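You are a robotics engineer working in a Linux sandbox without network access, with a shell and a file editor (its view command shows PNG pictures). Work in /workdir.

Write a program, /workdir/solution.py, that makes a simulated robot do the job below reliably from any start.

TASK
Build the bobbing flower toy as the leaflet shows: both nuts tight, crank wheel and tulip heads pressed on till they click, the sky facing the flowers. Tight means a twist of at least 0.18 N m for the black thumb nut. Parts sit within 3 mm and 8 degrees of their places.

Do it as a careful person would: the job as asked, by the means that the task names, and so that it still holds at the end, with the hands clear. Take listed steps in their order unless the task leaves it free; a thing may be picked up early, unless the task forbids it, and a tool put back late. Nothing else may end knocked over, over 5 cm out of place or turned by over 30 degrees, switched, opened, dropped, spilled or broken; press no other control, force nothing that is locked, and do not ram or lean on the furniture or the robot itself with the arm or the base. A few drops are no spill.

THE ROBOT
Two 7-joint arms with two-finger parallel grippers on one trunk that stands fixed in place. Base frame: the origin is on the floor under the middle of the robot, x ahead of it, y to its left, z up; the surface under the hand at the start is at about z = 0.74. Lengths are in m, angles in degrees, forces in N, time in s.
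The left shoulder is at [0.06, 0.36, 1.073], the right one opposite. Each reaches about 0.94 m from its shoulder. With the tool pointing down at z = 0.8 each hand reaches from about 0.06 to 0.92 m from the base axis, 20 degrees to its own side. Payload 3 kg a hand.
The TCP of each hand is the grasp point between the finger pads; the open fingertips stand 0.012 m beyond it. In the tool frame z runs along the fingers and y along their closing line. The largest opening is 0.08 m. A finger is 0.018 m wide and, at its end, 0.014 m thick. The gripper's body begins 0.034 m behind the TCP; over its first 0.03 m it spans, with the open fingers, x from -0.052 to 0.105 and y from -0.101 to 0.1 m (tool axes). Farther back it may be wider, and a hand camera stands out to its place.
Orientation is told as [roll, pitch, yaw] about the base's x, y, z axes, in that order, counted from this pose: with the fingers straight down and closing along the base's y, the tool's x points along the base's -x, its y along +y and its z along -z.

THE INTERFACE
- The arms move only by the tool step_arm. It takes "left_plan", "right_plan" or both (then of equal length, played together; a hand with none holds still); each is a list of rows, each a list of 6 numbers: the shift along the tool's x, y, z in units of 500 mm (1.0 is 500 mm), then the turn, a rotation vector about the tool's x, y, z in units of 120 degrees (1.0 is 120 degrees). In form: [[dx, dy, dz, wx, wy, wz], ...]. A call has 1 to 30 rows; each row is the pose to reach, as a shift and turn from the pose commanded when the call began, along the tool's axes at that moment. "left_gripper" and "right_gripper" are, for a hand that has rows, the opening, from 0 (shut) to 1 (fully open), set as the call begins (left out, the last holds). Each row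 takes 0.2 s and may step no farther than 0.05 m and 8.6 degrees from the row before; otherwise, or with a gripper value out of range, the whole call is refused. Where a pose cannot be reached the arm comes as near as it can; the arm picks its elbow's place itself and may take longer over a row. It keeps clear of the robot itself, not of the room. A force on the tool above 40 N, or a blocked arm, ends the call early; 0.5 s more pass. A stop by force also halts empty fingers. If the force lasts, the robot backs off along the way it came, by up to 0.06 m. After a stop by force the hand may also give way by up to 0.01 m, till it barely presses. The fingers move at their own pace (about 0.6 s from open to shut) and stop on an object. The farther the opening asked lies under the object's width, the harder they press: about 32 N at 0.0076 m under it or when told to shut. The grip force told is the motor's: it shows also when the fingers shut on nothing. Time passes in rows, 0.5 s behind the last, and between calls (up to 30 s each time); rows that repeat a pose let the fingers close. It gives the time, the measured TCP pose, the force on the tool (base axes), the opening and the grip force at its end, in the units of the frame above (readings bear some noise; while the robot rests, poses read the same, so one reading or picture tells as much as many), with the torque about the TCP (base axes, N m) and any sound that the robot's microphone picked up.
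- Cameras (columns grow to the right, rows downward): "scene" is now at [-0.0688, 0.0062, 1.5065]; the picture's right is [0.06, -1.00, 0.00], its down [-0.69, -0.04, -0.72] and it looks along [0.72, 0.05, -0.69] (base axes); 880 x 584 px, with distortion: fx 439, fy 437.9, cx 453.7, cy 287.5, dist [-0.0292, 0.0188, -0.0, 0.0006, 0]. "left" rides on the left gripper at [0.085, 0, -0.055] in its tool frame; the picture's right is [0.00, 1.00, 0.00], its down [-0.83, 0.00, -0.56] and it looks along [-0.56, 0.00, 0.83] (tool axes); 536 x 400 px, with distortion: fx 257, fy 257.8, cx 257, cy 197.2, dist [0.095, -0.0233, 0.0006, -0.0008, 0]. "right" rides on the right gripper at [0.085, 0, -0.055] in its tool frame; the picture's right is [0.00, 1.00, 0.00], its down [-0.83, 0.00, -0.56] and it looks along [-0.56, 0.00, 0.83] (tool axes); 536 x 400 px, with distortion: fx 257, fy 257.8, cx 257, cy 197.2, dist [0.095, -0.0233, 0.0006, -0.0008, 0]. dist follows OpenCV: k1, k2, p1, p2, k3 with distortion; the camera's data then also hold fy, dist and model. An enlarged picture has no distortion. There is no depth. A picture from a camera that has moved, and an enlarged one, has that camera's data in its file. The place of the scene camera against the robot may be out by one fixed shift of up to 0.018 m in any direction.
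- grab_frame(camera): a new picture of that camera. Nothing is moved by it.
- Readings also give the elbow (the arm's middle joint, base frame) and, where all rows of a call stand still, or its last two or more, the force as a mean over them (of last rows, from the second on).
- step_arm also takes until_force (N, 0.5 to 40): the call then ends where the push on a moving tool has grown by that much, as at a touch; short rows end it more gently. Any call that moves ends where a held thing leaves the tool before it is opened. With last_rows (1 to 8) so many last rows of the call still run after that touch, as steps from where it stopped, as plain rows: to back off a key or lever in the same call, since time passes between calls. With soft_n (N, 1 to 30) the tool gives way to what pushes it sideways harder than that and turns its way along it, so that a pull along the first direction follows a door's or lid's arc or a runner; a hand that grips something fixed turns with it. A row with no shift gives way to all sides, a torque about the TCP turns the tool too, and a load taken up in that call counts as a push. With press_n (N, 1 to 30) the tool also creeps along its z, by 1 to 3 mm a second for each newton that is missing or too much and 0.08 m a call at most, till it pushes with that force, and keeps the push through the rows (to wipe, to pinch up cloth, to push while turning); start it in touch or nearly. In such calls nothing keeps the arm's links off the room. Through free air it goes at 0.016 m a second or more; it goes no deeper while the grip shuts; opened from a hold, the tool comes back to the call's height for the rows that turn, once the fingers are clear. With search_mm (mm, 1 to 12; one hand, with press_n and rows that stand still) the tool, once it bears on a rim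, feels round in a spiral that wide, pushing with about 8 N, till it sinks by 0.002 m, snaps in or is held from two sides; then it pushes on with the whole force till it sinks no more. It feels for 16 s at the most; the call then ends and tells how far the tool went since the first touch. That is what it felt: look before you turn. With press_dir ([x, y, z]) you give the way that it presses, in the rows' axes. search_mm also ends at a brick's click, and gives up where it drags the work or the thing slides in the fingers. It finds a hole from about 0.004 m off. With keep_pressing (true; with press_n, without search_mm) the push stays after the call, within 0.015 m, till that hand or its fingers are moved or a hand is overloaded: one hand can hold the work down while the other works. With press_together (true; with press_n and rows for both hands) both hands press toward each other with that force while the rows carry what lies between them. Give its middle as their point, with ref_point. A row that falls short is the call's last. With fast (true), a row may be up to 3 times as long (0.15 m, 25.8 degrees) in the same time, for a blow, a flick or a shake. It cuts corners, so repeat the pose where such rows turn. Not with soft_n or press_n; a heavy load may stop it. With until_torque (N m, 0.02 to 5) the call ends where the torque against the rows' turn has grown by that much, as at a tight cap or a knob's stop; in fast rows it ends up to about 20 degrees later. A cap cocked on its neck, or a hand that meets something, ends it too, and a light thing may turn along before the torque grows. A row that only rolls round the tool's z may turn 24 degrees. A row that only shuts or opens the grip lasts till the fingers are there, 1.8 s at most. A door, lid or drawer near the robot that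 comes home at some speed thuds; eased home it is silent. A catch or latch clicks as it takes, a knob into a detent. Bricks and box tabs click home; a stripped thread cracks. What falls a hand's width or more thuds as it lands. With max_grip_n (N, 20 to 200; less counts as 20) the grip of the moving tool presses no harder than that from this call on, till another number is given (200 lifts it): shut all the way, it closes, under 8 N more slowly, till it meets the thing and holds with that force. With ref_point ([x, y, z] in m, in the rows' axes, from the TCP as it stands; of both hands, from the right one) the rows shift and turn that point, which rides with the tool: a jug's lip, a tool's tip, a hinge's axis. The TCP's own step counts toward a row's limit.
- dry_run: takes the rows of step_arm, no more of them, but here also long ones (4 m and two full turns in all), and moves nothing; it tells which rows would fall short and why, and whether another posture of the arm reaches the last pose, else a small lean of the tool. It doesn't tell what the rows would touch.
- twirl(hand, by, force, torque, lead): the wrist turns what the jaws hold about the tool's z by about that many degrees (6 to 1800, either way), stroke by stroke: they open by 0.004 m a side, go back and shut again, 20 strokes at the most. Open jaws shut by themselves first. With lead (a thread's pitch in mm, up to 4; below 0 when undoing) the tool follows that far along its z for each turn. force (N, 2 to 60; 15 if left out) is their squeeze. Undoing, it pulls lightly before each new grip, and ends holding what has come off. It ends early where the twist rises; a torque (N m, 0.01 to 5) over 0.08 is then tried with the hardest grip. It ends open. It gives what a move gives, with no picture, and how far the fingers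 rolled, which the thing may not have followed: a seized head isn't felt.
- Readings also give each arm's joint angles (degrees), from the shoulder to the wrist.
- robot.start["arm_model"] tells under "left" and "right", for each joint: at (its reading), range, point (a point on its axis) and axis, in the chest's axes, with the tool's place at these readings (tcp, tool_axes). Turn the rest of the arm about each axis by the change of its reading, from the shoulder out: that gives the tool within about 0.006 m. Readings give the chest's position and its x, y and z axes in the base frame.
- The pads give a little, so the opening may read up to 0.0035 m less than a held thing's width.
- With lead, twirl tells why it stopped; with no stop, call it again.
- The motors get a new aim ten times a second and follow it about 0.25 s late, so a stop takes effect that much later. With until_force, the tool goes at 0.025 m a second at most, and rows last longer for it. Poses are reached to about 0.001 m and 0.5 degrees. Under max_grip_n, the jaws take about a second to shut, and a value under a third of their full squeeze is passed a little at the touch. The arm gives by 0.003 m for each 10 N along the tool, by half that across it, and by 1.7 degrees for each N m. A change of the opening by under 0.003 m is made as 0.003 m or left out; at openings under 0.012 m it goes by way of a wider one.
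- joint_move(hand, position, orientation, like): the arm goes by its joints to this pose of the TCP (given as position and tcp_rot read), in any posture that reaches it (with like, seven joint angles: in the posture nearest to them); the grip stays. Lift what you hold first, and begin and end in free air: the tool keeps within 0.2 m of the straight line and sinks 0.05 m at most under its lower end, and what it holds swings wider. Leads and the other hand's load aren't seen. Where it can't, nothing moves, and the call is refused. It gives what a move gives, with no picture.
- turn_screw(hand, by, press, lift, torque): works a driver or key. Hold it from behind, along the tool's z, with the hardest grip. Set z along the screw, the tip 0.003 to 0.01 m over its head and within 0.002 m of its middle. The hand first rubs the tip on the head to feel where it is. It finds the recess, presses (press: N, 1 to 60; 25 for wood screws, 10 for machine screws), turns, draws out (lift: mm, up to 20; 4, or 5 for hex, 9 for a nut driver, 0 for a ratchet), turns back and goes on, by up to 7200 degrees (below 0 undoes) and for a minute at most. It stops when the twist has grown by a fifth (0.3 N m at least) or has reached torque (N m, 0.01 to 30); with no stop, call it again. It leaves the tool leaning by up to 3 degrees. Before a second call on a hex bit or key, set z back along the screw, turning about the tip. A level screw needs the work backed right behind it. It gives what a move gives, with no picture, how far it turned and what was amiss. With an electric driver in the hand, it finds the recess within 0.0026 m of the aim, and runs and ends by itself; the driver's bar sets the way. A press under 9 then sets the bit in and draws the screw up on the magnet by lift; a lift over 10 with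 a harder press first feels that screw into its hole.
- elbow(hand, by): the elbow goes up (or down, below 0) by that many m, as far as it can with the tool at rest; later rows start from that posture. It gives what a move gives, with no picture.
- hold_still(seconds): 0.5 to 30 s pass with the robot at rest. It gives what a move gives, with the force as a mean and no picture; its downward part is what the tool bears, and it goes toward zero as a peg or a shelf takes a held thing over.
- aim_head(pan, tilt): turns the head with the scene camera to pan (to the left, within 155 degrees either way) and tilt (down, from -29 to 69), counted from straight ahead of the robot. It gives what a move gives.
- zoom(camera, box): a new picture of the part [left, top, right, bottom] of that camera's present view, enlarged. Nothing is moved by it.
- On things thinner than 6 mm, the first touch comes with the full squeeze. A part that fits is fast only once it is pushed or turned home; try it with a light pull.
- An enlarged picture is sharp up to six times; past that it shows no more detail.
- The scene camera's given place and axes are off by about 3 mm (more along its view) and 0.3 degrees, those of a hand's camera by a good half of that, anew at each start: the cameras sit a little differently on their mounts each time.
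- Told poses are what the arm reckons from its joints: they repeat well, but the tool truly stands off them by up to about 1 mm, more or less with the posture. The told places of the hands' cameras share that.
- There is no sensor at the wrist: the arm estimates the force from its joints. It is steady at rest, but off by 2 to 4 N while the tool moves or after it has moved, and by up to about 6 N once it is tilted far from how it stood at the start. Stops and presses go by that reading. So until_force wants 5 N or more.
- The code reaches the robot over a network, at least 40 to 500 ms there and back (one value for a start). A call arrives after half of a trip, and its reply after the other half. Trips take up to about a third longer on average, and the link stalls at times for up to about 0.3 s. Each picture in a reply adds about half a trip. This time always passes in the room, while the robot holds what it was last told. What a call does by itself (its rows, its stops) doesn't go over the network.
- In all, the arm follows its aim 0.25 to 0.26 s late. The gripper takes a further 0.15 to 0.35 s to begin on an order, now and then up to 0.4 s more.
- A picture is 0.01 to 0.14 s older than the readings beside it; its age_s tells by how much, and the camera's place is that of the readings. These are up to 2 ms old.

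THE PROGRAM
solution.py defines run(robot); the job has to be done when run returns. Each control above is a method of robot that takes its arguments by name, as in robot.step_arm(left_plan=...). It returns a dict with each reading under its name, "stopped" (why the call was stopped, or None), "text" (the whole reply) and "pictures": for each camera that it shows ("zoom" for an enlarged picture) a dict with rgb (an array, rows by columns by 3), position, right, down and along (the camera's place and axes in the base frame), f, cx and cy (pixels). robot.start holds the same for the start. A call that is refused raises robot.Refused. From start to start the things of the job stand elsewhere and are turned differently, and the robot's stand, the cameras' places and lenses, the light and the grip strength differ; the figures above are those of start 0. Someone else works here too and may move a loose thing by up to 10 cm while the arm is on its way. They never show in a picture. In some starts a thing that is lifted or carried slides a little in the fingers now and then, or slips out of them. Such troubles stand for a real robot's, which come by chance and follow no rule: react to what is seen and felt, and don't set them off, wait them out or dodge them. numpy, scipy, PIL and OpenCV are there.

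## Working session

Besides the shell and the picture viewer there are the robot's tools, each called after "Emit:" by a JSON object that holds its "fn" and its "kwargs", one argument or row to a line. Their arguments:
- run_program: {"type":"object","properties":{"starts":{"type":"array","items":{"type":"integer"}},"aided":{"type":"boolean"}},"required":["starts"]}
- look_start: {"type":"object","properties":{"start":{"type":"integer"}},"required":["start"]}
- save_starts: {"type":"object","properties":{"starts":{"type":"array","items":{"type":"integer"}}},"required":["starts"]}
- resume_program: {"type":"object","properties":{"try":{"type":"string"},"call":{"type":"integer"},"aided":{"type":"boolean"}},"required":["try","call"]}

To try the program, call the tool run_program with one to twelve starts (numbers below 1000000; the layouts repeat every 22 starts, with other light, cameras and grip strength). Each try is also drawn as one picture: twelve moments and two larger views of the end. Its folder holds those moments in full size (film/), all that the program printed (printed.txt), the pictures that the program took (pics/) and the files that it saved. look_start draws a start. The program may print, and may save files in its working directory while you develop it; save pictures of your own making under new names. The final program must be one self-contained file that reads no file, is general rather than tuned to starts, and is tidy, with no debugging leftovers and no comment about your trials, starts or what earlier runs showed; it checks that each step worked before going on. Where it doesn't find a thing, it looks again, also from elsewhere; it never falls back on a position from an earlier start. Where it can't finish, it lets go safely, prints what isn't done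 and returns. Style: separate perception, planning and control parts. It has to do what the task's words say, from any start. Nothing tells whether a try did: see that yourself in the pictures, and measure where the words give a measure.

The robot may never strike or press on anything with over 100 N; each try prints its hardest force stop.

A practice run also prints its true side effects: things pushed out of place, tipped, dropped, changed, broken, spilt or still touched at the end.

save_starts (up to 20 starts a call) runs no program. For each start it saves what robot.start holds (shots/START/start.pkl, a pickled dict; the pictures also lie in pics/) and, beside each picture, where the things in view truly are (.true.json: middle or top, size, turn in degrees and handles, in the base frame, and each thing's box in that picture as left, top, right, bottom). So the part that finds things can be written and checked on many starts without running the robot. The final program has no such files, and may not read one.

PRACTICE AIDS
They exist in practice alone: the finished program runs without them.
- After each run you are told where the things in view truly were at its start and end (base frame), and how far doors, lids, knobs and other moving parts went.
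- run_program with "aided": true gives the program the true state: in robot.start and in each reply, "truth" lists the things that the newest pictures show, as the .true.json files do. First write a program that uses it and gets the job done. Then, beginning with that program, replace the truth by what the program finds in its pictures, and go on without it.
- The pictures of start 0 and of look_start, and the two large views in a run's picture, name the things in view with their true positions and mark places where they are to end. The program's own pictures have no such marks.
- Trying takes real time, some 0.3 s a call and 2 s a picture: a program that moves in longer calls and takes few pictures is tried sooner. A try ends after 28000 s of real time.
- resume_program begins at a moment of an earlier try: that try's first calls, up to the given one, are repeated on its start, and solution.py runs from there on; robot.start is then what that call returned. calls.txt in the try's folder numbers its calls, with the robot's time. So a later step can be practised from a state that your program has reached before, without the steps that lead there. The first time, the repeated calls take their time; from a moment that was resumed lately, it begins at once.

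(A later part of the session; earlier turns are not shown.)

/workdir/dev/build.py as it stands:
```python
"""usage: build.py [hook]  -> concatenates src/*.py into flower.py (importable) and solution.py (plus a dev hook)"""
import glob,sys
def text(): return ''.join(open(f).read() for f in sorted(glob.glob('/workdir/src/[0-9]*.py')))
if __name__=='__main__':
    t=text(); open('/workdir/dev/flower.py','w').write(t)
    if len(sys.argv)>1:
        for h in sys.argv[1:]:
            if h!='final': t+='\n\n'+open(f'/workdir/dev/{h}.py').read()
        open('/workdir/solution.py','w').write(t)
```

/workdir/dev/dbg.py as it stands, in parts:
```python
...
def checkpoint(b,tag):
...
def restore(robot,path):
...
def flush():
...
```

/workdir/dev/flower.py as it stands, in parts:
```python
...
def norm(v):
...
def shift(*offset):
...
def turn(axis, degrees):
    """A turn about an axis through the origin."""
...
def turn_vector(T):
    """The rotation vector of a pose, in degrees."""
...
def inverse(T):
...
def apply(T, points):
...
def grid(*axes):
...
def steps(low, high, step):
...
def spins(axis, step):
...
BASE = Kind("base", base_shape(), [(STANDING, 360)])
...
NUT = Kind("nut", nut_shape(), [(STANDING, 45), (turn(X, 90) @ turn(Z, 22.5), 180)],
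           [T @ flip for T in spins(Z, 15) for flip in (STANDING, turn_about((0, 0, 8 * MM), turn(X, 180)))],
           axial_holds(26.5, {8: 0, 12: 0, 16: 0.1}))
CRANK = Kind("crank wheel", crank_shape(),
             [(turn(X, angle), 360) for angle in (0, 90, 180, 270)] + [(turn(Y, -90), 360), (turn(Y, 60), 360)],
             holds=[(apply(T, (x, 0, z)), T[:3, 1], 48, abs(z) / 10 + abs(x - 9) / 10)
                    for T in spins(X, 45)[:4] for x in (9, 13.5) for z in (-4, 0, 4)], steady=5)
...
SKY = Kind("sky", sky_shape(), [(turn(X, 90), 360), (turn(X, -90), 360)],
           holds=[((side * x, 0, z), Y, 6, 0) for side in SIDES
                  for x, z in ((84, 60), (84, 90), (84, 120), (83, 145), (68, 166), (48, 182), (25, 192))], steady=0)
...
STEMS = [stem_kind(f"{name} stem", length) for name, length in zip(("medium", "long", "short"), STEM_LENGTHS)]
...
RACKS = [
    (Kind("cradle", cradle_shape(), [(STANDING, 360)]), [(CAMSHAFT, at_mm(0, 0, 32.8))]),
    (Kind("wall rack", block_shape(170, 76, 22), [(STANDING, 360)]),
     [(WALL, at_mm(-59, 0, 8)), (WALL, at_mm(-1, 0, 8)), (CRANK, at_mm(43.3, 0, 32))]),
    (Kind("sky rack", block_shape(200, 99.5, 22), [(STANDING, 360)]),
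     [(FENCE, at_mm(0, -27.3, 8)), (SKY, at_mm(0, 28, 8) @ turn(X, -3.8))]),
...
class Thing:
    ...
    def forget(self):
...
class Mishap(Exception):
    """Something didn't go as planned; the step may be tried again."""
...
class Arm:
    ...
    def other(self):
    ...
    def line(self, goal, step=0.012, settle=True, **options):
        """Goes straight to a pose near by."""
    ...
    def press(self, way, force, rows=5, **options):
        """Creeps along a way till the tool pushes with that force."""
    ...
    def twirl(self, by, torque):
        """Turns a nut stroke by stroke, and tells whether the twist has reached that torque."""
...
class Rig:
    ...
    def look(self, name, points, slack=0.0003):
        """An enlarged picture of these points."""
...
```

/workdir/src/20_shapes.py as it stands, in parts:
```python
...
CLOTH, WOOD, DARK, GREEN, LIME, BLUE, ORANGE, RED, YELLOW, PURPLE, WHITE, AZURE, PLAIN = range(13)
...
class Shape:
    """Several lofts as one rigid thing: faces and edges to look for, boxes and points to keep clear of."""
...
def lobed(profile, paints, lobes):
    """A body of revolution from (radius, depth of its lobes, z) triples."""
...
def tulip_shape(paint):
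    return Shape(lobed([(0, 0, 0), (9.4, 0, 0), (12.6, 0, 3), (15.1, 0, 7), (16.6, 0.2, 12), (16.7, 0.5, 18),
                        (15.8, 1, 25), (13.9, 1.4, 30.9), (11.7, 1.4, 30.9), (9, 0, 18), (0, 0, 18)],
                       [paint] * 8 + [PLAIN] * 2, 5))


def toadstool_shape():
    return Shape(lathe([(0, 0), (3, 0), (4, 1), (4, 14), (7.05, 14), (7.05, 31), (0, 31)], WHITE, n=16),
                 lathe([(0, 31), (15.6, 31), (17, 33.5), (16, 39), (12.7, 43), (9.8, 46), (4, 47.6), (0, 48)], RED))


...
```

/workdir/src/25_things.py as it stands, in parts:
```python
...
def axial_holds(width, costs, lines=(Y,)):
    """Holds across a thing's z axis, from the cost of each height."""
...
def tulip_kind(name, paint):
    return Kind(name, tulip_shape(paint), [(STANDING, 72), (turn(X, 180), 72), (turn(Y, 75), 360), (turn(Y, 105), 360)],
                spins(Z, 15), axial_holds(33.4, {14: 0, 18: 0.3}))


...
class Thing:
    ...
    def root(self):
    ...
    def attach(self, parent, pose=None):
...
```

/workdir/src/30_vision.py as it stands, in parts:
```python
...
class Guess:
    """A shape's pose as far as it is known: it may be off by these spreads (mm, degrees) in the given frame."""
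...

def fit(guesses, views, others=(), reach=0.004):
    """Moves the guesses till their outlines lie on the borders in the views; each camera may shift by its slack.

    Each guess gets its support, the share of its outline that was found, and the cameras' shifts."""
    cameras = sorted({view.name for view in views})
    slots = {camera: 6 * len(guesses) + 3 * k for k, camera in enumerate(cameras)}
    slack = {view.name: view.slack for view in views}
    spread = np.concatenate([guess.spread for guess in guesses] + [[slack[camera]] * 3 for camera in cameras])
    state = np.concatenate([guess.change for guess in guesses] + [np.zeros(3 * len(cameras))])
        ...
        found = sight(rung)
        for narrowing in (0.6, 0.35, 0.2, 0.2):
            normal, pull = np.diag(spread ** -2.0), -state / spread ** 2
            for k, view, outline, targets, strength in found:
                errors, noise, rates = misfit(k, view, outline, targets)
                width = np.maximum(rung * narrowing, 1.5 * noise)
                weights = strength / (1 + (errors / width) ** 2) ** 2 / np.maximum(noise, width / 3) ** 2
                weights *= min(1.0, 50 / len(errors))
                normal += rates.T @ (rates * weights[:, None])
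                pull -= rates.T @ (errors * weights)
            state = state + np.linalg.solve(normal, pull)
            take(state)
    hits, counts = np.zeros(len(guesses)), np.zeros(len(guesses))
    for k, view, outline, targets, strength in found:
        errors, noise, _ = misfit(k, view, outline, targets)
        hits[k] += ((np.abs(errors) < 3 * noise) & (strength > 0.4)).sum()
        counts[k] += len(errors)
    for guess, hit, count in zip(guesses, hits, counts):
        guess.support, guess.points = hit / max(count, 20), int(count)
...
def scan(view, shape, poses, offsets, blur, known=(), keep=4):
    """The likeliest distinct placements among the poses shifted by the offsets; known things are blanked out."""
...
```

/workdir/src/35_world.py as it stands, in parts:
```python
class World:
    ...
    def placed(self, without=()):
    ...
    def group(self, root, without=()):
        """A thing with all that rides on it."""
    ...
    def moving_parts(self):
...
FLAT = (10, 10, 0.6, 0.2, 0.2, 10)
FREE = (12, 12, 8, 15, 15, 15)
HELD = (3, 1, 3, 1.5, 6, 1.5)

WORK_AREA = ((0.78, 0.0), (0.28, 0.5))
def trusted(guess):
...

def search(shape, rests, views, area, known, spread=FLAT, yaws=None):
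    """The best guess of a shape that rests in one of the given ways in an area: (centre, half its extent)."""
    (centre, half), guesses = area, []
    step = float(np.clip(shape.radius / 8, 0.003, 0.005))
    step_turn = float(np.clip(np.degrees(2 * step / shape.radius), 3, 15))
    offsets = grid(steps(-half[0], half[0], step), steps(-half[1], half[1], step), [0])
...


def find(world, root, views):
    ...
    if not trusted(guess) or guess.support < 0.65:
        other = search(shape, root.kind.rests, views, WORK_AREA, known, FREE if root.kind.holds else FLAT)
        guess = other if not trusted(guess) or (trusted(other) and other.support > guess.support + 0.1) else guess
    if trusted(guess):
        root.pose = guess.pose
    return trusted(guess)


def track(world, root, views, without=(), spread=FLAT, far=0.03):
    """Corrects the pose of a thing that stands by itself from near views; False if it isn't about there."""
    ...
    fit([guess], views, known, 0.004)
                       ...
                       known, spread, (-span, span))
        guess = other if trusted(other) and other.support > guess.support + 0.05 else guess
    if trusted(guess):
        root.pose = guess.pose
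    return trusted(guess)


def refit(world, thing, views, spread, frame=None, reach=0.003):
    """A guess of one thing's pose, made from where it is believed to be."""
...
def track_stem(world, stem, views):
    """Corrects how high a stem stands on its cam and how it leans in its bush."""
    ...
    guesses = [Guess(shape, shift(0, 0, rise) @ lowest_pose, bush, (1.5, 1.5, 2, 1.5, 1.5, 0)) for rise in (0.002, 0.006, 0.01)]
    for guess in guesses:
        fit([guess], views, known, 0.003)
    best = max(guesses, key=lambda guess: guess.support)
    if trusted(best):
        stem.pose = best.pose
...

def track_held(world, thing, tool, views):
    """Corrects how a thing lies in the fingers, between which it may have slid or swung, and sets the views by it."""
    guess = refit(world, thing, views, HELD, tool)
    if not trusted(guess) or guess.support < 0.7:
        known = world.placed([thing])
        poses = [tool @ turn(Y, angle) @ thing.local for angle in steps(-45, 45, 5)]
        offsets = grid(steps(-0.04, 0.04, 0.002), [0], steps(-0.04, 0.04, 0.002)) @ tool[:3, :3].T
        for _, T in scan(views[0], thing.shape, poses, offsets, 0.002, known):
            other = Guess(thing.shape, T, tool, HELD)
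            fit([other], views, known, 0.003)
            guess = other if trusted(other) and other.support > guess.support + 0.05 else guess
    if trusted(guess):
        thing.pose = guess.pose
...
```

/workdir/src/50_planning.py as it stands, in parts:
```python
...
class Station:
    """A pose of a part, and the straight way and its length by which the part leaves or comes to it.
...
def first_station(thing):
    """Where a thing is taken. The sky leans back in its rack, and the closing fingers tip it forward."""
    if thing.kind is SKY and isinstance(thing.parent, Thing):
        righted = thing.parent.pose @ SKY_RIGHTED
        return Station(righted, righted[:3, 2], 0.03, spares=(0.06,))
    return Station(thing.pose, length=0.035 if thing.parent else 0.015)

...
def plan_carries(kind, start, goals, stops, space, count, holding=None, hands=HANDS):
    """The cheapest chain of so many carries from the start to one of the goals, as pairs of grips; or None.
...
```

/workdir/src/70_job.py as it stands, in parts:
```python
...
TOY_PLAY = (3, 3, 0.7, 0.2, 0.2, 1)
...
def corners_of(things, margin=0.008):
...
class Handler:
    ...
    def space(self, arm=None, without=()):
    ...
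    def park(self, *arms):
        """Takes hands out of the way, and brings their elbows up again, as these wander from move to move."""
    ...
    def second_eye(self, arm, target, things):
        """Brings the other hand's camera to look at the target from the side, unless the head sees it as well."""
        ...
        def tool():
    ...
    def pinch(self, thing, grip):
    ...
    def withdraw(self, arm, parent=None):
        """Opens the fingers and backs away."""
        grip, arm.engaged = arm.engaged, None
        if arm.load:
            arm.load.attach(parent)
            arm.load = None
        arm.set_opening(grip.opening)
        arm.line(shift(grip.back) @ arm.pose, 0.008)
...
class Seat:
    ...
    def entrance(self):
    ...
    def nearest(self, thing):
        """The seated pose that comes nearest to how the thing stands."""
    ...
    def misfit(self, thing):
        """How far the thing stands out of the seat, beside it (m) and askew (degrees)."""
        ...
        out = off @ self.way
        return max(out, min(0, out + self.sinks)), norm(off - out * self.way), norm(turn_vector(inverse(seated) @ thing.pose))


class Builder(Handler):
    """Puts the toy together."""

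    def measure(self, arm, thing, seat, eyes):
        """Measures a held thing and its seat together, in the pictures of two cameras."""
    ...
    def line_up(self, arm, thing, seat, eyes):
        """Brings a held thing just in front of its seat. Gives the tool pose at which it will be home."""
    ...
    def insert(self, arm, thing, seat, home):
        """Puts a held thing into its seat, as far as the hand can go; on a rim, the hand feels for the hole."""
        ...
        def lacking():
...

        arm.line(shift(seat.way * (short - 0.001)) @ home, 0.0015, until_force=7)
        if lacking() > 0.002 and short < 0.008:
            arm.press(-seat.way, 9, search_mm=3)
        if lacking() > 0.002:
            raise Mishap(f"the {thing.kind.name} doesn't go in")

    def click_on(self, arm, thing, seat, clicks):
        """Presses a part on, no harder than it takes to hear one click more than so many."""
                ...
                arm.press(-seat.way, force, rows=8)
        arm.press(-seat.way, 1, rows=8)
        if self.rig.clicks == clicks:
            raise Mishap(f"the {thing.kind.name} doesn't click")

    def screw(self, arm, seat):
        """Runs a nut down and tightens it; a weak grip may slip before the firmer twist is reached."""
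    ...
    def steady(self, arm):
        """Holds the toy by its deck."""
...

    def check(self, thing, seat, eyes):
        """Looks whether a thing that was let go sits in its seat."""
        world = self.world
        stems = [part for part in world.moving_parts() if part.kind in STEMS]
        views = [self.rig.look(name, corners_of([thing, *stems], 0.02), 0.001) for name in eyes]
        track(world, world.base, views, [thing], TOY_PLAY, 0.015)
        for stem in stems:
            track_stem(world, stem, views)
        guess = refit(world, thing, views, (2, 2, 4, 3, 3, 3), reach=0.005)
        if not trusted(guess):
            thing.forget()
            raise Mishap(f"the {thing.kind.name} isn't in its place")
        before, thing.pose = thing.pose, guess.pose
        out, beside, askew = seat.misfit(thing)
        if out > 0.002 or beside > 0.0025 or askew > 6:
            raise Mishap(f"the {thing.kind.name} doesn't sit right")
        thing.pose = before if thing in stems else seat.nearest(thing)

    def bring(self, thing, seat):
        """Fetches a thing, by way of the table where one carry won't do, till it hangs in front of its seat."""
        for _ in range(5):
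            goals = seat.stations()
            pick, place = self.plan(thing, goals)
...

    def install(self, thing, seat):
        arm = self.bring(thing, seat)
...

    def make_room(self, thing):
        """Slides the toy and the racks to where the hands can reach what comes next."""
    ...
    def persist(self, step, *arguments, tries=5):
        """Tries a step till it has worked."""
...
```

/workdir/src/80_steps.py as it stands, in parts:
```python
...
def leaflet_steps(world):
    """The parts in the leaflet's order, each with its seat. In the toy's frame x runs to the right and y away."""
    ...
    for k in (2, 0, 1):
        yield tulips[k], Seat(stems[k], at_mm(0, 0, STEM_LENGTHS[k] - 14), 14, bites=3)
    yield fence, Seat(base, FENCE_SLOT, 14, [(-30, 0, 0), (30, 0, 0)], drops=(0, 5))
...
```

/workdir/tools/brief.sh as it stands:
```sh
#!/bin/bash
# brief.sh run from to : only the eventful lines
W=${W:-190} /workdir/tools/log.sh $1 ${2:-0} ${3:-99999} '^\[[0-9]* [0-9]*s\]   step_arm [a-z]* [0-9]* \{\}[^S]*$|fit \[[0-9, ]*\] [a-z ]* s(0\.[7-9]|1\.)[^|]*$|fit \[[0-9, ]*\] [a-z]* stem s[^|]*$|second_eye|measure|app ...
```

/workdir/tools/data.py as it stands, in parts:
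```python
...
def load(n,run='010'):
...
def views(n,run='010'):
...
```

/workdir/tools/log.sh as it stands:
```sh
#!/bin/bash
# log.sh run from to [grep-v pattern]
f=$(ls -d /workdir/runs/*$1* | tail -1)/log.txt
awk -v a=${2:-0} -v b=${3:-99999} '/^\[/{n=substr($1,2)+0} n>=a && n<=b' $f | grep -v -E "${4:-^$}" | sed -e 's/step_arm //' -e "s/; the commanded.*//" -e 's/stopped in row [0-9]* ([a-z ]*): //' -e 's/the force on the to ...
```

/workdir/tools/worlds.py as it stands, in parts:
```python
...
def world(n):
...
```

View /workdir/pics/a.png

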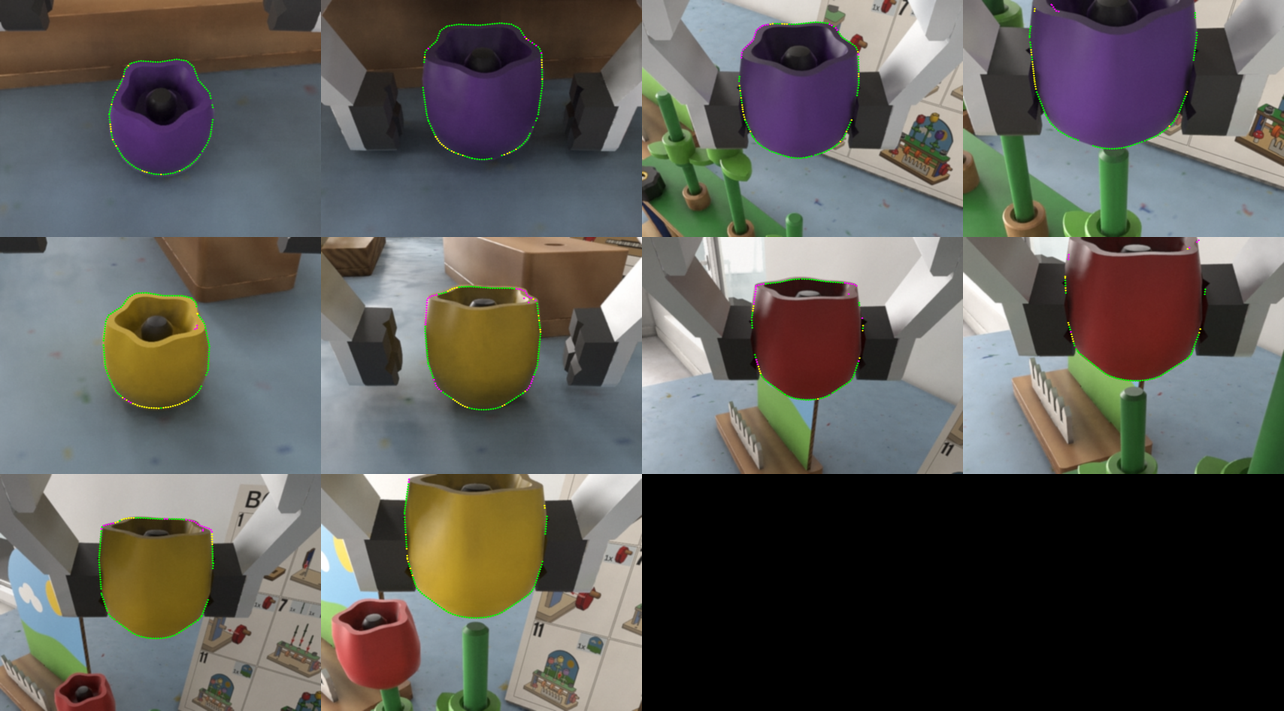

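```bash
cd /workdir; python - <<'EOF'
p='src/20_shapes.py'; s=open(p).read()
a=s.index('    return Shape(lobed([(0, 0, 0), (9.4'); b=s.index('def toadstool_shape')
s=s[:a]+'''    return Shape(lobed([(0, 0, 0), (9.5, 0, 0), (15.6, 0.1, 6), (17.1, 0.2, 12), (16.8, 0.4, 22), (14.1, 1.5, 30),
                        (11.9, 1.5, 30), (9, 0, 18), (0, 0, 18)], [paint] * 6 + [PLAIN] * 2, 5))


'''+s[b:]
open(p,'w').write(s)
p='src/25_things.py'; s=open(p).read()
s=s.replace("axial_holds(33.4, {14: 0, 18: 0.3})","axial_holds(34, {15: 0, 18: 0.3})")
open(p,'w').write(s)
p='src/30_vision.py'; s=open(p).read()
s=s.replace('''                normal += rates.T @ (rates * weights[:, None])
                pull -= rates.T @ (errors * weights)
''','''                common = weights / (weights.sum() + OUTLINE_BIAS ** -2)
                normal += rates.T @ ((rates - common @ rates) * weights[:, None])
                pull -= rates.T @ ((errors - common @ errors) * weights)
''')
s=s.replace('''def fit(guesses, views''','''OUTLINE_BIAS = 0.0002   # by about so much an outline as a whole may look wider or narrower than it is


def fit(guesses, views''')
open(p,'w').write(s)
p='src/35_world.py'; s=open(p).read()
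s=s.replace('''HELD = (3, 1, 3, 1.5, 6, 1.5)
''','''HELD = (0.8, 0.8, 0.8, 1, 1.5, 1.5)
SLIPPED = (3, 1, 3, 1.5, 6, 1.5)
''')
a=s.index('    guess = refit(world, thing, views, HELD, tool)'); b=s.index('    if trusted(guess):\n        thing.pose = guess.pose\n        for view')
s=s[:a]+'''    guess = refit(world, thing, views, HELD, tool)
    if guess.support < 0.8:
        guess = better(guess, refit(world, thing, views, SLIPPED, tool, 0.005), 0.1)
    if guess.support < 0.65:
        known = world.placed([thing])
        poses = [tool @ turn(Y, angle) @ thing.local for angle in steps(-45, 45, 5)]
        offsets = grid(steps(-0.04, 0.04, 0.002), [0], steps(-0.04, 0.04, 0.002)) @ tool[:3, :3].T
        others = [Guess(thing.shape, T, tool, SLIPPED) for _, T in scan(views[0], thing.shape, poses, offsets, 0.002, known)]
        guess = better(guess, best_fit(others, views, known, 0.003), 0.15)
'''+s[b:]
s=s.replace('''def search(shape, rests''','''def better(guess, other, margin):
    """The other guess if it is borne out better by that margin, or else the first."""
    return other if trusted(other) and (not trusted(guess) or other.support > guess.support + margin) else guess


def best_fit(guesses, views, known, reach):
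    for guess in guesses:
        fit([guess], views, known, reach)
    return max(guesses, key=lambda guess: guess.support, default=None)


def search(shape, rests''')
s=s.replace('''        other = search(shape, root.kind.rests, views, WORK_AREA, known, FREE if root.kind.holds else FLAT)
        guess = other if not trusted(guess) or (trusted(other) and other.support > guess.support + 0.1) else guess
''','''        guess = better(guess, search(shape, root.kind.rests, views, WORK_AREA, known, FREE if root.kind.holds else FLAT), 0.1)
''')
s=s.replace('''        guess = other if trusted(other) and other.support > guess.support + 0.05 else guess
    if trusted(guess):
        root.pose''','''        guess = better(guess, other, 0.08)
    if trusted(guess):
        root.pose''')
s=s.replace('''    for guess in guesses:
        fit([guess], views, known, 0.003)
    best = max(guesses, key=lambda guess: guess.support)
''','''    best = best_fit(guesses, views, known, 0.003)
''')
open(p,'w').write(s)
p='src/80_steps.py'; s=open(p).read()
s=s.replace("STEM_LENGTHS[k] - 14), 14, bites=3)","STEM_LENGTHS[k] - 14), 14, bites=7)")
open(p,'w').write(s)
p='src/70_job.py'; s=open(p).read()
s=s.replace('''        arm.line(shift(seat.way * (short - 0.001)) @ home, 0.0015, until_force=7)
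        if lacking() > 0.002 and short < 0.008:
            arm.press(-seat.way, 9, search_mm=3)
        if lacking() > 0.002:''','''        clicks = self.rig.clicks
        arm.line(shift(seat.way * (short - 0.001)) @ home, 0.0015, until_force=7)
        if lacking() > 0.002 and arm.engaged.station.short < 0.008:
            arm.press(-seat.way, 9, search_mm=3)
        if lacking() > 0.002 and self.rig.clicks == clicks:''')
s=s.replace('''        arm.press(-seat.way, 1, rows=8)
        if self.rig.clicks == clicks:
            raise''','''        arm.press(-seat.way, 1, rows=8)
        self.release(arm, seat)
        if self.rig.clicks == clicks:
            raise''')
s=s.replace('''        if arm.load:
            arm.load.attach(seat.host, seat.nearest(arm.load))
            arm.load = None
        if not any(arm.twirl(1200''','''        self.release(arm, seat)
        if not any(arm.twirl(1200''')
s=s.replace('''    def click_on(self''','''    def release(self, arm, seat):
        """From here on the load counts as a part of the toy, so the hand won't draw it out again."""
        if arm.load:
            arm.load.attach(seat.host, seat.nearest(arm.load))
            arm.load = None

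    def click_on(self''')
open(p,'w').write(s)
EOF
python dev/build.py dbg t3
```

```text
(no output)
```

Emit:
{"fn": "resume_program", "kwargs": {
  "try": "033_start0",
  "call": 394
}}

```text
start 0: the program ran to its end; ended at 1778 s after 156 calls; force stops 0; side effects: toy bloom1 is still touched; picture: runs/037_start0/film.png
truly, at the start (base frame, m): crank toy base middle [0.785, 0.074, 0.798], turned -91.0 degrees; blue side wall middle [0.634, 0.351, 0.791], turned -95.0 degrees; blue side wall middle [0.628, 0.293, 0.791], turned -95.0 degrees; camshaft middle [0.658, 0.033, 0.773], turned 99.0 degrees; green deck middle [0.579, 0.025, 0.753], turned -91.0 degrees; medium green stem middle [0.867, -0.256, 0.809], turned -90.0 degrees; leaf pair middle [0.739, -0.136, 0.747], turned -75.0 degrees; long green stem middle [0.867, -0.164, 0.821], turned -90.0 degrees; leaf pair middle [0.551, -0.146, 0.747], turned -109.0 degrees; short green stem middle [0.867, -0.21, 0.798], turned -90.0 degrees; leaf pair middle [0.624, -0.319, 0.747], turned -56.0 degrees; red toadstool middle [0.867, -0.118, 0.784], turned -90.0 degrees; white fence middle [0.805, 0.37, 0.775], turned -97.0 degrees; sky board middle [0.867, 0.363, 0.852], turned -97.0 degrees; black thumb nut middle [0.627, -0.156, 0.748], turned -71.0 degrees; black thumb nut middle [0.619, -0.235, 0.748], turned -107.0 degrees
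truly, at the end (base frame, m): crank toy base middle [0.727, 0.052, 0.798], turned -96.0 degrees; blue side wall middle [0.739, 0.167, 0.789], turned -96.0 degrees; blue side wall middle [0.716, -0.062, 0.789], turned -96.0 degrees; camshaft middle [0.726, 0.047, 0.801], turned -6.0 degrees; green deck middle [0.728, 0.052, 0.845], turned -96.0 degrees; medium green stem middle [0.734, 0.104, 0.873], turned -63.0 degrees; leaf pair middle [0.73, 0.053, 0.949], turned -17.0 degrees; long green stem middle [0.729, 0.053, 0.912], turned -11.0 degrees; leaf pair middle [0.724, 0.001, 0.881], turned -97.0 degrees; short green stem middle [0.723, 0.001, 0.867], turned -96.0 degrees; leaf pair middle [0.734, 0.103, 0.898], turned -63.0 degrees; red toadstool middle [0.867, -0.119, 0.784], turned -90.0 degrees; white fence middle [0.805, 0.37, 0.775], turned -97.0 degrees; sky board middle [0.867, 0.363, 0.852], turned -97.0 degrees; black thumb nut middle [0.717, 0.146, 0.852], turned -35.0 degrees; black thumb nut middle [0.738, -0.041, 0.852], turned -169.0 degrees
Trouble: the yellow tulip doesn't sit right.
Trouble: the left hand met something on its way.
Trouble: the left hand met something on its way.
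Trouble: the left hand met something on its way.
Trouble: the long stem isn't where it was.
Trouble: the long stem isn't where it was.
MISHAP the long stem isn't where it was
```

```bash
cd /workdir; tools/brief.sh 037 | grep -v -E 'fit .* grp s[^|]*$|joint_move' | head -70
```

```text
[394] install leaf pair
 pick right [ 742. -136.8 757.5] yaw 91 lean 15>91 open 40 back [ 0. -14. 53.] cost 0.4 in-part [ 0. 0. 17.]
 place right [727.8 51.9 940.1] yaw 54 lean 15>56 open 40 back [ -8. -12. 53.] cost 0.5 in-part [ 0. -0. 18.] 2.8s
[405] right 1 {right_gripper: 0.0} [ 739.5 -137.2 758.3] yaw 91 lean 15>91 F [ 0.4 -0.1 -0.3] o 17.1 
[412] fit [411, 412] leaf pair s0.88 n177 d[ 0. -0. -0. -0. 0. -0.] | long stem s0.97 n234 d[-0.1 -0.3 0. -0. -0. -0. ] {}
[415] fit [414, 415] leaf pair s0.89 n179 d[ 0. 0. -0. 0. -0. 0.] | long stem s0.94 n228 d[ 0. -0.2 0.5 0.2 0.5 -0. ] {}
[417] right 30 {until_force: 7} [729.9 51.3 942.6] yaw 54 lean 14>65 F [ 0.4 -1.1 0.4] o 17.1 
[418] right 7 {until_force: 7} [730.1 51. 940.2] yaw 54 lean 15>63 F [ 0.5 -0.8 4.8] o 17.1 
[419] right 5 {press_n: 9, , search_mm: 3} [731.8 50.3 938.8] yaw 53 lean 15>62 F [0. 0.6 8.3] o 17.1 
[423] misfit leaf pair out 0.2 beside 0.2 askew 3.5
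[424] === checkpoint i12 call 424
[424] install purple tulip
 pick right [ 809.2 -168.8 755. ] yaw 5 lean 15>5 open 56 back [-14. -1. 53.] cost 0.0 in-part [ 0. -0. 15.]
 place right [722.4 0.6 918.1] yaw 53 lean 14>53 open 56 back [ -8. -11. 53.] cost 0.0 in-part [ 0. 0. 15.] 0.2s
[431] right 1 {right_gripper: 0.0} [ 807. -170.1 755.1] yaw 5 lean 15>6 F [0.9 0.1 1.7] o 33.3 
[440] right 12 {until_force: 7} [722.8 1.3 926.2] yaw 53 lean 14>56 F [-0.2 0. 5.1] o 33.3 
[440] click_on right purple tulip
[441] right 8 {press_n: 12, } [723.4 0.6 920.2] yaw 53 lean 14>56 F [ 0.1 -0.5 8.1] o 33.3 
[441] KEYS [(heard, snap)]
[441] TEXT heard: snap
[442] right 8 {press_n: 1, } [722.6 0.3 921. ] yaw 53 lean 14>56 F [-0.4 -0.4 1.2] o 33.3 
[446] misfit purple tulip out -0.2 beside 0.6 askew 2.7
[447] === checkpoint i13 call 447
[447] install red tulip
 pick right [ 777.3 -245.6 757.8] yaw 114 lean 15>114 open 56 back [ 6. -13. 53.] cost 0.0 in-part [ 0. 0. 18.]
 place right [729.1 105.1 938.7] yaw 56 lean 16>50 open 56 back [-10. -11. 53.] cost 0.0 in-part [ 0. -0. 18.] 0.2s
[453] right 1 {right_gripper: 0.0} [ 775.1 -245.4 757.8] yaw 114 lean 15>114 F [-0.1 0.8 0.6] o 32.9 
[465] right 12 {until_force: 7} [730.3 105. 946.7] yaw 56 lean 16>50 F [0.3 0.3 5.1] o 32.9 
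[466] right 5 {press_n: 9, , search_mm: 3} [728.1 104. 941. ] yaw 56 lean 16>50 F [-0.5 -0.1 2.4] o 32.9 STOP it sank and bears again, or is held from two sides
[466] click_on right red tulip
[467] right 8 {press_n: 1, } [728.2 104.3 941.8] yaw 56 lean 17>50 F [-0.3 -0.3 0.7] o 32.9 
[471] misfit red tulip out 0.4 beside 0.6 askew 0.4
[472] === checkpoint i14 call 472
[472] install yellow tulip
 pick right [ 810.9 -329.7 757.9] yaw 79 lean 15>79 open 56 back [ -3. -14. 53.] cost 0.0 in-part [ 0. 0. 18.]
 place right [722.7 53. 970.3] yaw 84 lean 15>77 open 56 back [ -3. -14. 53.] cost 0.0 in-part [ 0. 0. 18.] 0.1s
[478] right 1 {right_gripper: 0.0} [ 809.2 -330.8 758.1] yaw 79 lean 15>79 F [-1.5 0.1 0.6] o 33.3 
[487] right 13 {until_force: 7} [722.9 52. 979.7] yaw 84 lean 16>80 F [-0.6 0.5 1.3] o 33.3 STOP touch
[488] right 5 {press_n: 9, , search_mm: 3} [725.6 53.2 975.4] yaw 84 lean 16>80 F [-0.7 0.6 1.2] o 33.3 STOP it sank and bears again, or is held from two sides
[488] click_on right yellow tulip
[489] right 8 {press_n: 1, } [725.7 53.1 975.4] yaw 84 lean 16>80 F [-0.6 0.7 0.6] o 33.3 
[493] misfit yellow tulip out 2.4 beside 1.1 askew 1.0
[493] !! check the yellow tulip doesnt sit right
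[493] !! install the yellow tulip doesnt sit right
[493] recover
[493] survey
[497] install yellow tulip
 pick left [731. 51.9 971.5] yaw -147 lean 0>-105 open 56 back [ 0. 0. 55.] cost 0.0 in-part [-0. 0. 15.]
 place left [730.7 53.1 969.1] yaw -110 lean 1>165 open 56 back [ 1. -0. 55.] cost 0.0 in-part [ 0. 0. 15.] 0.1s
[504] left 1 {left_gripper: 0.0} [728.4 52.3 971.2] yaw -147 lean 2>120 F [-0.5 1. 1. ] o 32.9 
[508] left 7 {until_force: 8} [ 731. 51.9 1007.1] yaw -110 lean 1>-178 F [-3.2 1.2 0.6] o 32.9 STOP touch
[508] !! install the left hand met something on its way
[508] recover
[509] left 9 {until_force: 15} [ 732.1 51.7 1029. ] yaw -110 lean 2>-177 F [-2.9 0.1 -1.1] o 32.9 
[509] survey
[512] install yellow tulip
 pick held
 place left [731.4 52.7 966.7] yaw -52 lean 1>-141 open 55 back [ 1. 1. 55.] cost 0.0 in-part [ 1. 1. 13.] 0.1s
[516] left 6 {until_force: 8} [ 731.8 52.9 1007. ] yaw -52 lean 1>-138 F [-0.6 0.2 1.6] o 32.9 STOP touch
[516] !! install the left hand met something on its way
[516] recover
[517] left 9 {until_force: 15} [ 732.5 53.1 1028.7] yaw -52 lean 1>-134 F [-2.6 -1. -1.5] o 32.9 
[517] survey
[520] install yellow tulip
 pick held
 place left [731.5 52.5 966.7] yaw -52 lean 1>-148 open 55 back [ 1. 1. 55.] cost 0.0 in-part [ 1. 1. 13.] 0.1s
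[524] left 6 {until_force: 8} [ 732.2 52.2 1007. ] yaw -52 lean 1>-151 F [-1.7 0.8 2.5] o 32.9 STOP touch
[524] !! install the left hand met something on its way
[524] recover
[525] left 9 {until_force: 15} [ 732.2 52.3 1028.5] yaw -52 lean 1>-151 F [-0.2 -0.2 -2.4] o 32.9 
```

```bash
cd /workdir; python - <<'EOF'
p='src/80_steps.py'; s=open(p).read()
s=s.replace("STEM_LENGTHS[k] - 14), 14, bites=7)","STEM_LENGTHS[k] - 11), 11, bites=5.5)")
open(p,'w').write(s)
p='src/50_planning.py'; s=open(p).read()
s=s.replace("    return Station(thing.pose, length=0.035 if thing.parent else 0.015)","    return Station(thing.pose, length=0.05 if thing.root.kind is BASE else 0.035 if thing.parent else 0.015)")
s=s.replace("    if thing.kind is SKY and isinstance(thing.parent, Thing):","    if thing.kind is SKY and thing.root.kind is RACKS[2][0]:")
open(p,'w').write(s)
p='src/35_world.py'; s=open(p).read()
s=s.replace('''def track_held(''','''def track_seated(world, thing, poses, views):
    """Finds a thing on the toy, at or near one of these poses."""
    guesses = [Guess(thing.shape, T, shift(apply(T, thing.shape.middle)), SEATED) for T in poses]
    best = best_fit(guesses, views, world.placed(world.group(thing)), 0.004)
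    return best.pose if trusted(best) else None


def track_held(''')
s=s.replace("HELD = (","SEATED = (2, 2, 3, 3, 3, 3)\nHELD = (",1)
open(p,'w').write(s)
p='src/70_job.py'; s=open(p).read()
a=s.index('    def check(self'); b=s.index('    def bring(self')
s=s[:a]+'''    def check(self, thing, seat, eyes):
        """Looks whether a thing that was let go sits in its seat."""
        world = self.world
        stems = [part for part in world.moving_parts() if part.kind in STEMS]
        views = [self.rig.look(name, corners_of([thing, *stems], 0.02), 0.0015) for name in eyes]
        track(world, world.base, views, [thing], TOY_PLAY, 0.015)
        for stem in stems:
            track_stem(world, stem, views)
        if seat.bites:
            return
        spun = spins(X, 360 if seat.spin == 360 else 30)
        poses = [shift(seat.way * out) @ thing.pose @ T for T in spun for out in (0, 0.007)]
        believed, seen = thing.pose, track_seated(world, thing, poses, views)
        if seen is None:
            thing.forget()
            raise Mishap(f"the {thing.kind.name} isn't in its place")
        thing.pose = seen
        if not seat.holds(thing):
            raise Mishap(f"the {thing.kind.name} doesn't sit right")
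        thing.pose = believed if thing in stems else seat.nearest(thing)

'''+s[b:]
s=s.replace('''norm(turn_vector(inverse(seated) @ thing.pose))

''','''norm(turn_vector(inverse(seated) @ thing.pose))

    def holds(self, thing):
        out, beside, askew = self.misfit(thing)
        return out < 0.0025 and beside < 0.003 and askew < 7

''')
a=s.index('    def install(self'); b=s.index('    def make_room(self')
s=s[:a]+'''    def regrip(self, thing, seat):
        """Takes hold again of a part that is on the toy but not yet fast."""
        here = Station(thing.pose, seat.way, 0.003, square=seat.square)
        chain = plan_carries(thing.kind, here, [here], (), self.space(without=[thing]), 1)
        if not chain:
            raise Mishap(f"no hand can get hold of the {thing.kind.name}")
        return self.pinch(thing, chain[0][0])

    def install(self, thing, seat):
        if not thing.known:
            raise Mishap(f"the {thing.kind.name} can't be found")
        begun, clicks = seat.bites and thing.parent is seat.host, self.rig.clicks
        arm = self.regrip(thing, seat) if begun else self.bring(thing, seat)
        eyes = [arm.side, self.second_eye(arm, seat.entrance.mean(axis=0), [thing, seat.host])]
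        home = None if begun else self.line_up(arm, thing, seat, eyes)
        if thing.kind is CRANK:
            self.steady(arm.other)
        if not begun:
            self.insert(arm, thing, seat, home)
        if thing.kind is NUT:
            self.screw(arm, seat)
        elif seat.bites:
            self.click_on(arm, thing, seat, clicks)
        self.withdraw(arm, seat.host)
        if arm.other.engaged:
            self.withdraw(arm.other)
        thing.pose = seat.nearest(thing)
        self.check(thing, seat, eyes)
        self.park(arm.other)

'''+s[b:]
open(p,'w').write(s)
EOF
cat > dev/t3.py <<'EOF'
def run(robot):
    b=restore(robot,'/workdir/runs/037_start0/cp_i14.pkl'); w=b.world
    S=list(leaflet_steps(w))
    for t,s in S[13:15]: t.pose=s.nearest(t)
    try:
        for k,(t,s) in enumerate(S):
            if 15<=k<=16:
                b.make_room(t)
                if k==16: checkpoint(b,'room')
                b.persist(b.install,t,s,tries=1 if k>15 else 4); checkpoint(b,f'i{k}')
    except Mishap as e: print('MISHAP',e)
    finally: flush()
EOF
python dev/build.py dbg t3
```

```text
(no output)
```

Emit:
{"fn": "resume_program", "kwargs": {
  "try": "037_start0",
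  "call": 472
}}

```text
start 0: the program ran to its end; ended at 1760 s after 74 calls; force stops 0; side effects: toy fence is still touched; picture: runs/038_start0/film.png
truly, at the start (base frame, m): crank toy base middle [0.785, 0.074, 0.798], turned -91.0 degrees; blue side wall middle [0.634, 0.351, 0.791], turned -95.0 degrees; blue side wall middle [0.628, 0.293, 0.791], turned -95.0 degrees; camshaft middle [0.658, 0.033, 0.773], turned 99.0 degrees; green deck middle [0.579, 0.025, 0.753], turned -91.0 degrees; medium green stem middle [0.867, -0.256, 0.809], turned -90.0 degrees; leaf pair middle [0.739, -0.136, 0.747], turned -75.0 degrees; long green stem middle [0.867, -0.164, 0.821], turned -90.0 degrees; leaf pair middle [0.551, -0.146, 0.747], turned -109.0 degrees; short green stem middle [0.867, -0.21, 0.798], turned -90.0 degrees; leaf pair middle [0.624, -0.319, 0.747], turned -56.0 degrees; red toadstool middle [0.867, -0.118, 0.784], turned -90.0 degrees; white fence middle [0.805, 0.37, 0.775], turned -97.0 degrees; sky board middle [0.867, 0.363, 0.852], turned -97.0 degrees; black thumb nut middle [0.627, -0.156, 0.748], turned -71.0 degrees; black thumb nut middle [0.619, -0.235, 0.748], turned -107.0 degrees
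truly, at the end (base frame, m): crank toy base middle [0.727, 0.014, 0.798], turned -90.0 degrees; blue side wall middle [0.727, 0.129, 0.789], turned -90.0 degrees; blue side wall middle [0.727, -0.101, 0.789], turned -90.0 degrees; camshaft middle [0.726, 0.008, 0.801], turned 0.0 degrees; green deck middle [0.727, 0.013, 0.845], turned -90.0 degrees; medium green stem middle [0.727, 0.066, 0.873], turned -58.0 degrees; leaf pair middle [0.731, 0.013, 0.93], turned -106.0 degrees; long green stem middle [0.73, 0.013, 0.893], turned -101.0 degrees; leaf pair middle [0.729, -0.037, 0.881], turned -90.0 degrees; short green stem middle [0.728, -0.038, 0.868], turned -89.0 degrees; leaf pair middle [0.725, 0.066, 0.898], turned -57.0 degrees; red toadstool middle [0.867, -0.119, 0.784], turned -90.0 degrees; sky board middle [0.841, 0.371, 0.852], turned -83.0 degrees; black thumb nut middle [0.707, 0.106, 0.852], turned -29.0 degrees; black thumb nut middle [0.747, -0.078, 0.852], turned -163.0 degrees; red crank wheel middle [0.726, -0.132, 0.8], turned 0.0 degrees
Trouble: the long stem isn't where it was.
Trouble: the fence can't be made out in the fingers.
MISHAP the fence can't be made out in the fingers
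```

```bash
cd /workdir; tools/brief.sh 038 | grep -v -E 'joint_move' | head -70
```

```text
[472] install yellow tulip
 pick right [ 810.9 -329.7 757.9] yaw 79 lean 15>79 open 56 back [ -3. -14. 53.] cost 0.0 in-part [ 0. 0. 18.]
 place right [722.6 53. 973.3] yaw 84 lean 15>77 open 56 back [ -3. -14. 53.] cost 0.0 in-part [-0. 0. 18.] 0.8s
[478] right 1 {right_gripper: 0.0} [ 809.9 -330.5 758. ] yaw 79 lean 15>79 F [-0.3 -0.2 0.2] o 33.3 
[485] fit [484, 485] grp s0.08 n237 d[ 1. 0. -1.5 0.5 1.8 0. ] {left: [-1.4, -0.2, -0.8]}
[485] fit [484, 485] grp s0.07 n207 d[ 0.3 -0.5 1.9 0.4 0.1 -0. ] {left: [-0.0, 0.2, -0.3]}
[485] fit [484, 485] grp s0.55 n226 d[ 1. 0.2 0.1 0.1 -1.9 0. ] {left: [-2.6, -0.1, -1.5]}
[485] fit [484, 485] yellow tulip s0.85 n212 d[ 0.2 0. -0.1 0.2 0.2 -0.1] | grp s0.32 n236 d[1.8 0.9 0.3 0.1 0.1 0. ] {}
[485] !! install the long stem isnt where it was
[485] recover
[486] right 8 {until_force: 15} [ 720.3 53. 1011.7] yaw 84 lean 14>78 F [-0.1 -0.2 -0.2] o 33.3 
[486] survey
[490] install yellow tulip
 pick held
 place right [730.2 55.7 973.1] yaw 61 lean 12>61 open 55 back [ -6. -10. 54.] cost 0.0 in-part [-0. -0. 18.] 0.1s
[497] fit [496, 497] grp s0.63 n265 d[-0.1 -0.8 2.7 -0.7 -0.2 0. ] {left: [0.5, 0.2, -0.3]}
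[497] fit [496, 497] yellow tulip s0.85 n213 d[-0.1 -0.1 0.1 0.1 0.2 0.2] | grp s0.86 n229 d[-0. 0.2 -0.2 0. -0. 0. ] {left: [0.2, -0.3, -0.2]}
[500] fit [499, 500] grp s0.64 n289 d[ 0.1 -0.5 2.9 -0.5 -0.5 0. ] {left: [0.7, 0.1, -0.2]}
[500] fit [499, 500] yellow tulip s0.83 n224 d[-0.3 -0.1 0.1 0.3 0.1 0.7] | grp s0.94 n218 d[-0.1 -0. -0.2 0.3 -0. 0. ] {left: [0.3, -0.4, -0.3]}
[502] right 11 {until_force: 7} [729.9 51.5 979.6] yaw 61 lean 15>66 F [-0.5 -0.5 4.5] o 33.3 
[502] click_on right yellow tulip
[503] right 8 {press_n: 12, } [730.5 52.1 977.4] yaw 61 lean 15>66 F [ 0.4 -0.7 11.5] o 33.3 
[504] right 8 {press_n: 17, } [731. 52.8 972.6] yaw 60 lean 16>65 F [ 0.2 0. 17.6] o 33.3 
[504] KEYS [(heard, snap)]
[504] TEXT heard: snap
[505] right 8 {press_n: 1, } [730.4 51.8 973.6] yaw 61 lean 15>67 F [-0.3 0.4 0.6] o 33.3 
[509] fit [508, 509] grp s0.40 n126 d[ 0.1 0.3 3.9 -2.2 -0.2 -0. ] {left: [0.7, 0.7, -1.3], right: [-1.0, -0.6, -0.9]}
[509] fit [508, 509] grp s0.64 n165 d[-0.3 -0.3 -4.1 1.8 -0.3 0. ] {left: [1.0, -1.0, 2.0], right: [-0.8, 0.8, 0.3]}
[510] === checkpoint i15 call 510
[510] slide sky rack
[510] grips_on sky rack
[510] -> grips_on 
 pick left [802.5 437.1 791.2] yaw -39 lean 45>-40 open 35 back [-30. 25. 39.] cost 1.0 in-part [-66. -36. 50.]
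 place left [760.1 428.6 791.7] yaw -26 lean 45>-27 open 35 back [-34. 17. 39.] cost 1.0 in-part [-66. -36. 50.] 0.4s
[518] left 1 {left_gripper: 0.0} [802.9 436.7 790.9] yaw -40 lean 45>-41 F [-1.6 -2.3 -0.7] o 11.9 
[522] slide base
[522] grips_on base
[522] -> grips_on 
 pick left [738.8 170.1 841.9] yaw -96 lean 15>-98 open 78 back [ 2. 14. 53.] cost 0.0 in-part [-118. -0. 102.]
 place left [726.5 130.8 841.9] yaw -90 lean 15>-92 open 78 back [ 0. 14. 53.] cost 0.0 in-part [-118. 0. 102.] 1.0s
[528] left 1 {left_gripper: 0.0} [738.3 170.3 842.9] yaw -96 lean 15>-98 F [-2. 1.1 0.9] o 55.6 
[532] === checkpoint room call 532
[532] install fence
 pick left [775.9 297.4 791.3] yaw -140 lean 44>40 open 35 back [-29. -25. 39.] cost 1.0 in-part [66. -9. 42.]
 place left [666.6 -80.8 788. ] yaw -147 lean 45>33 open 26 back [-32. -21. 39.] cost 2.3 in-part [66. -9. 42.] 1.6s
[537] fit [537] grp s0.64 n113 d[ 0.8 -0.7 0.1 0.1 -0.1 -1.2] {}
[537] fit [537] grp s0.64 n107 d[ 5.9 -0.6 0.1 0.1 0. -4.8] {}
[537] fit [537] grp s0.53 n102 d[ 0.6 3.7 -1.1 0. -0. 2.7] {}
[537] fit [537] grp s0.49 n97 d[ 4.6 -5.4 0.3 0.1 -0.1 -1.2] {}
[537] fit [537] grp s0.52 n108 d[ 2.9 -1.2 -0.3 -0.1 -0.2 -4.4] {}
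[539] left 1 {left_gripper: 0.0} [779. 298.2 793.3] yaw -138 lean 44>39 F [-3.9 -1. -2.9] o 12.3 
[546] fit [545, 546] fence s0.43 n187 d[-0.2 -0. 0.1 -0.2 0.3 -0.1] {}
[546] fit [545, 546] fence s0.42 n192 d[-0.7 -0. 0.5 0.1 0.8 0.3] {}
[546] fit [545, 546] fence s0.40 n192 d[-0.4 -0.1 0.4 -0.1 0.6 0. ] {}
[546] fit [545, 546] fence s0.42 n194 d[-0.5 -0.1 0.5 0. 5.6 0.2] {}
[546] fit [545, 546] fence s0.27 n154 d[-1.8 0.2 -1.6 -0.3 5.7 -0.7] {}
[546] fit [545, 546] fence s0.33 n189 d[ 4.4 -0.6 -4. 0.8 7. 1.3] {}
[546] !! install the fence cant be made out in the fingers
```

```bash
cd /workdir; python tools/ov.py 038 4 0.6 481-485 508-509 513-546; W=160 tools/log.sh 038 533 546 'fence s0.[234]' | head -40
```

```text
/workdir/runs/038_start0 16
[533] left 24 {left_gripper: 0.442} [746.8 272.5 830.4] yaw -140 lean 45>40 F [-3.1 -0.4 -1.8] o 35.7 (J, [50, 51, -45, 109, -36, 10, -82]) 
[534] fit [534] grp s0.75 n102 d[ 1.9 2. -0.6 0. 0.1 1. ] {}
[534] fit [534] fence s0.91 n124 d[ 0. -0.4 0.1 -0.5 -0.5 -0.1] {}
[535] left 2 {} [755.2 278.8 823.1] yaw -140 lean 45>41 F [-0.8 0.1 -1.8] o 35.7 
[536] left 7 {until_force: 8} [778.5 298.8 791.6] yaw -139 lean 44>41 F [-3.9 0.3 -0.9] o 35.7 
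[537] fit [537] grp s0.64 n113 d[ 0.8 -0.7 0.1 0.1 -0.1 -1.2] {}
[537] fit [537] grp s0.64 n107 d[ 5.9 -0.6 0.1 0.1 0. -4.8] {}
[537] fit [537] grp s0.53 n102 d[ 0.6 3.7 -1.1 0. -0. 2.7] {}
[537] fit [537] grp s0.49 n97 d[ 4.6 -5.4 0.3 0.1 -0.1 -1.2] {}
[537] fit [537] grp s0.52 n108 d[ 2.9 -1.2 -0.3 -0.1 -0.2 -4.4] {}
[537] fit [537] fence s0.85 n98 d[-0.5 -0.8 0.1 -1.8 -0.5 1.3] {}
[538] left 5 {until_force: 8} [779. 298.1 793.3] yaw -138 lean 44>39 F [-3.8 -0.9 -3.1] o 35.7 
[539] left 1 {left_gripper: 0.0} [779. 298.2 793.3] yaw -138 lean 44>39 F [-3.9 -1. -2.9] o 12.3 
[540] left 6 {} [779. 297.3 828.2] yaw -138 lean 44>39 F [-2.9 0.6 -2.7] o 11.9 
[540] approach
[541] left 30 {} [666.7 -80.3 876.6] yaw -147 lean 45>33 F [-2.2 -0.8 -2.8] o 11.9 (J, [66, 51, -31, 85, -31, 44, -78]) 
[542] left 4 {} [666.8 -80.5 844.1] yaw -147 lean 45>33 F [-2. -0.1 -2.4] o 11.9 
[543] fit [543] fence s0.82 n73 d[-0.4 -0.6 0. -0.3 -0.4 1.3] {}
[544] left 6 {until_force: 8} [667. -81.6 810.5] yaw -146 lean 46>34 F [-2.1 0.6 -0.4] o 11.9 
[544] second_eye left
[544] -> second_eye scene 0.5s
[544] measure left fence
[546] !! measure the fence cant be made out in the fingers
[546] !! install the fence cant be made out in the fingers
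```

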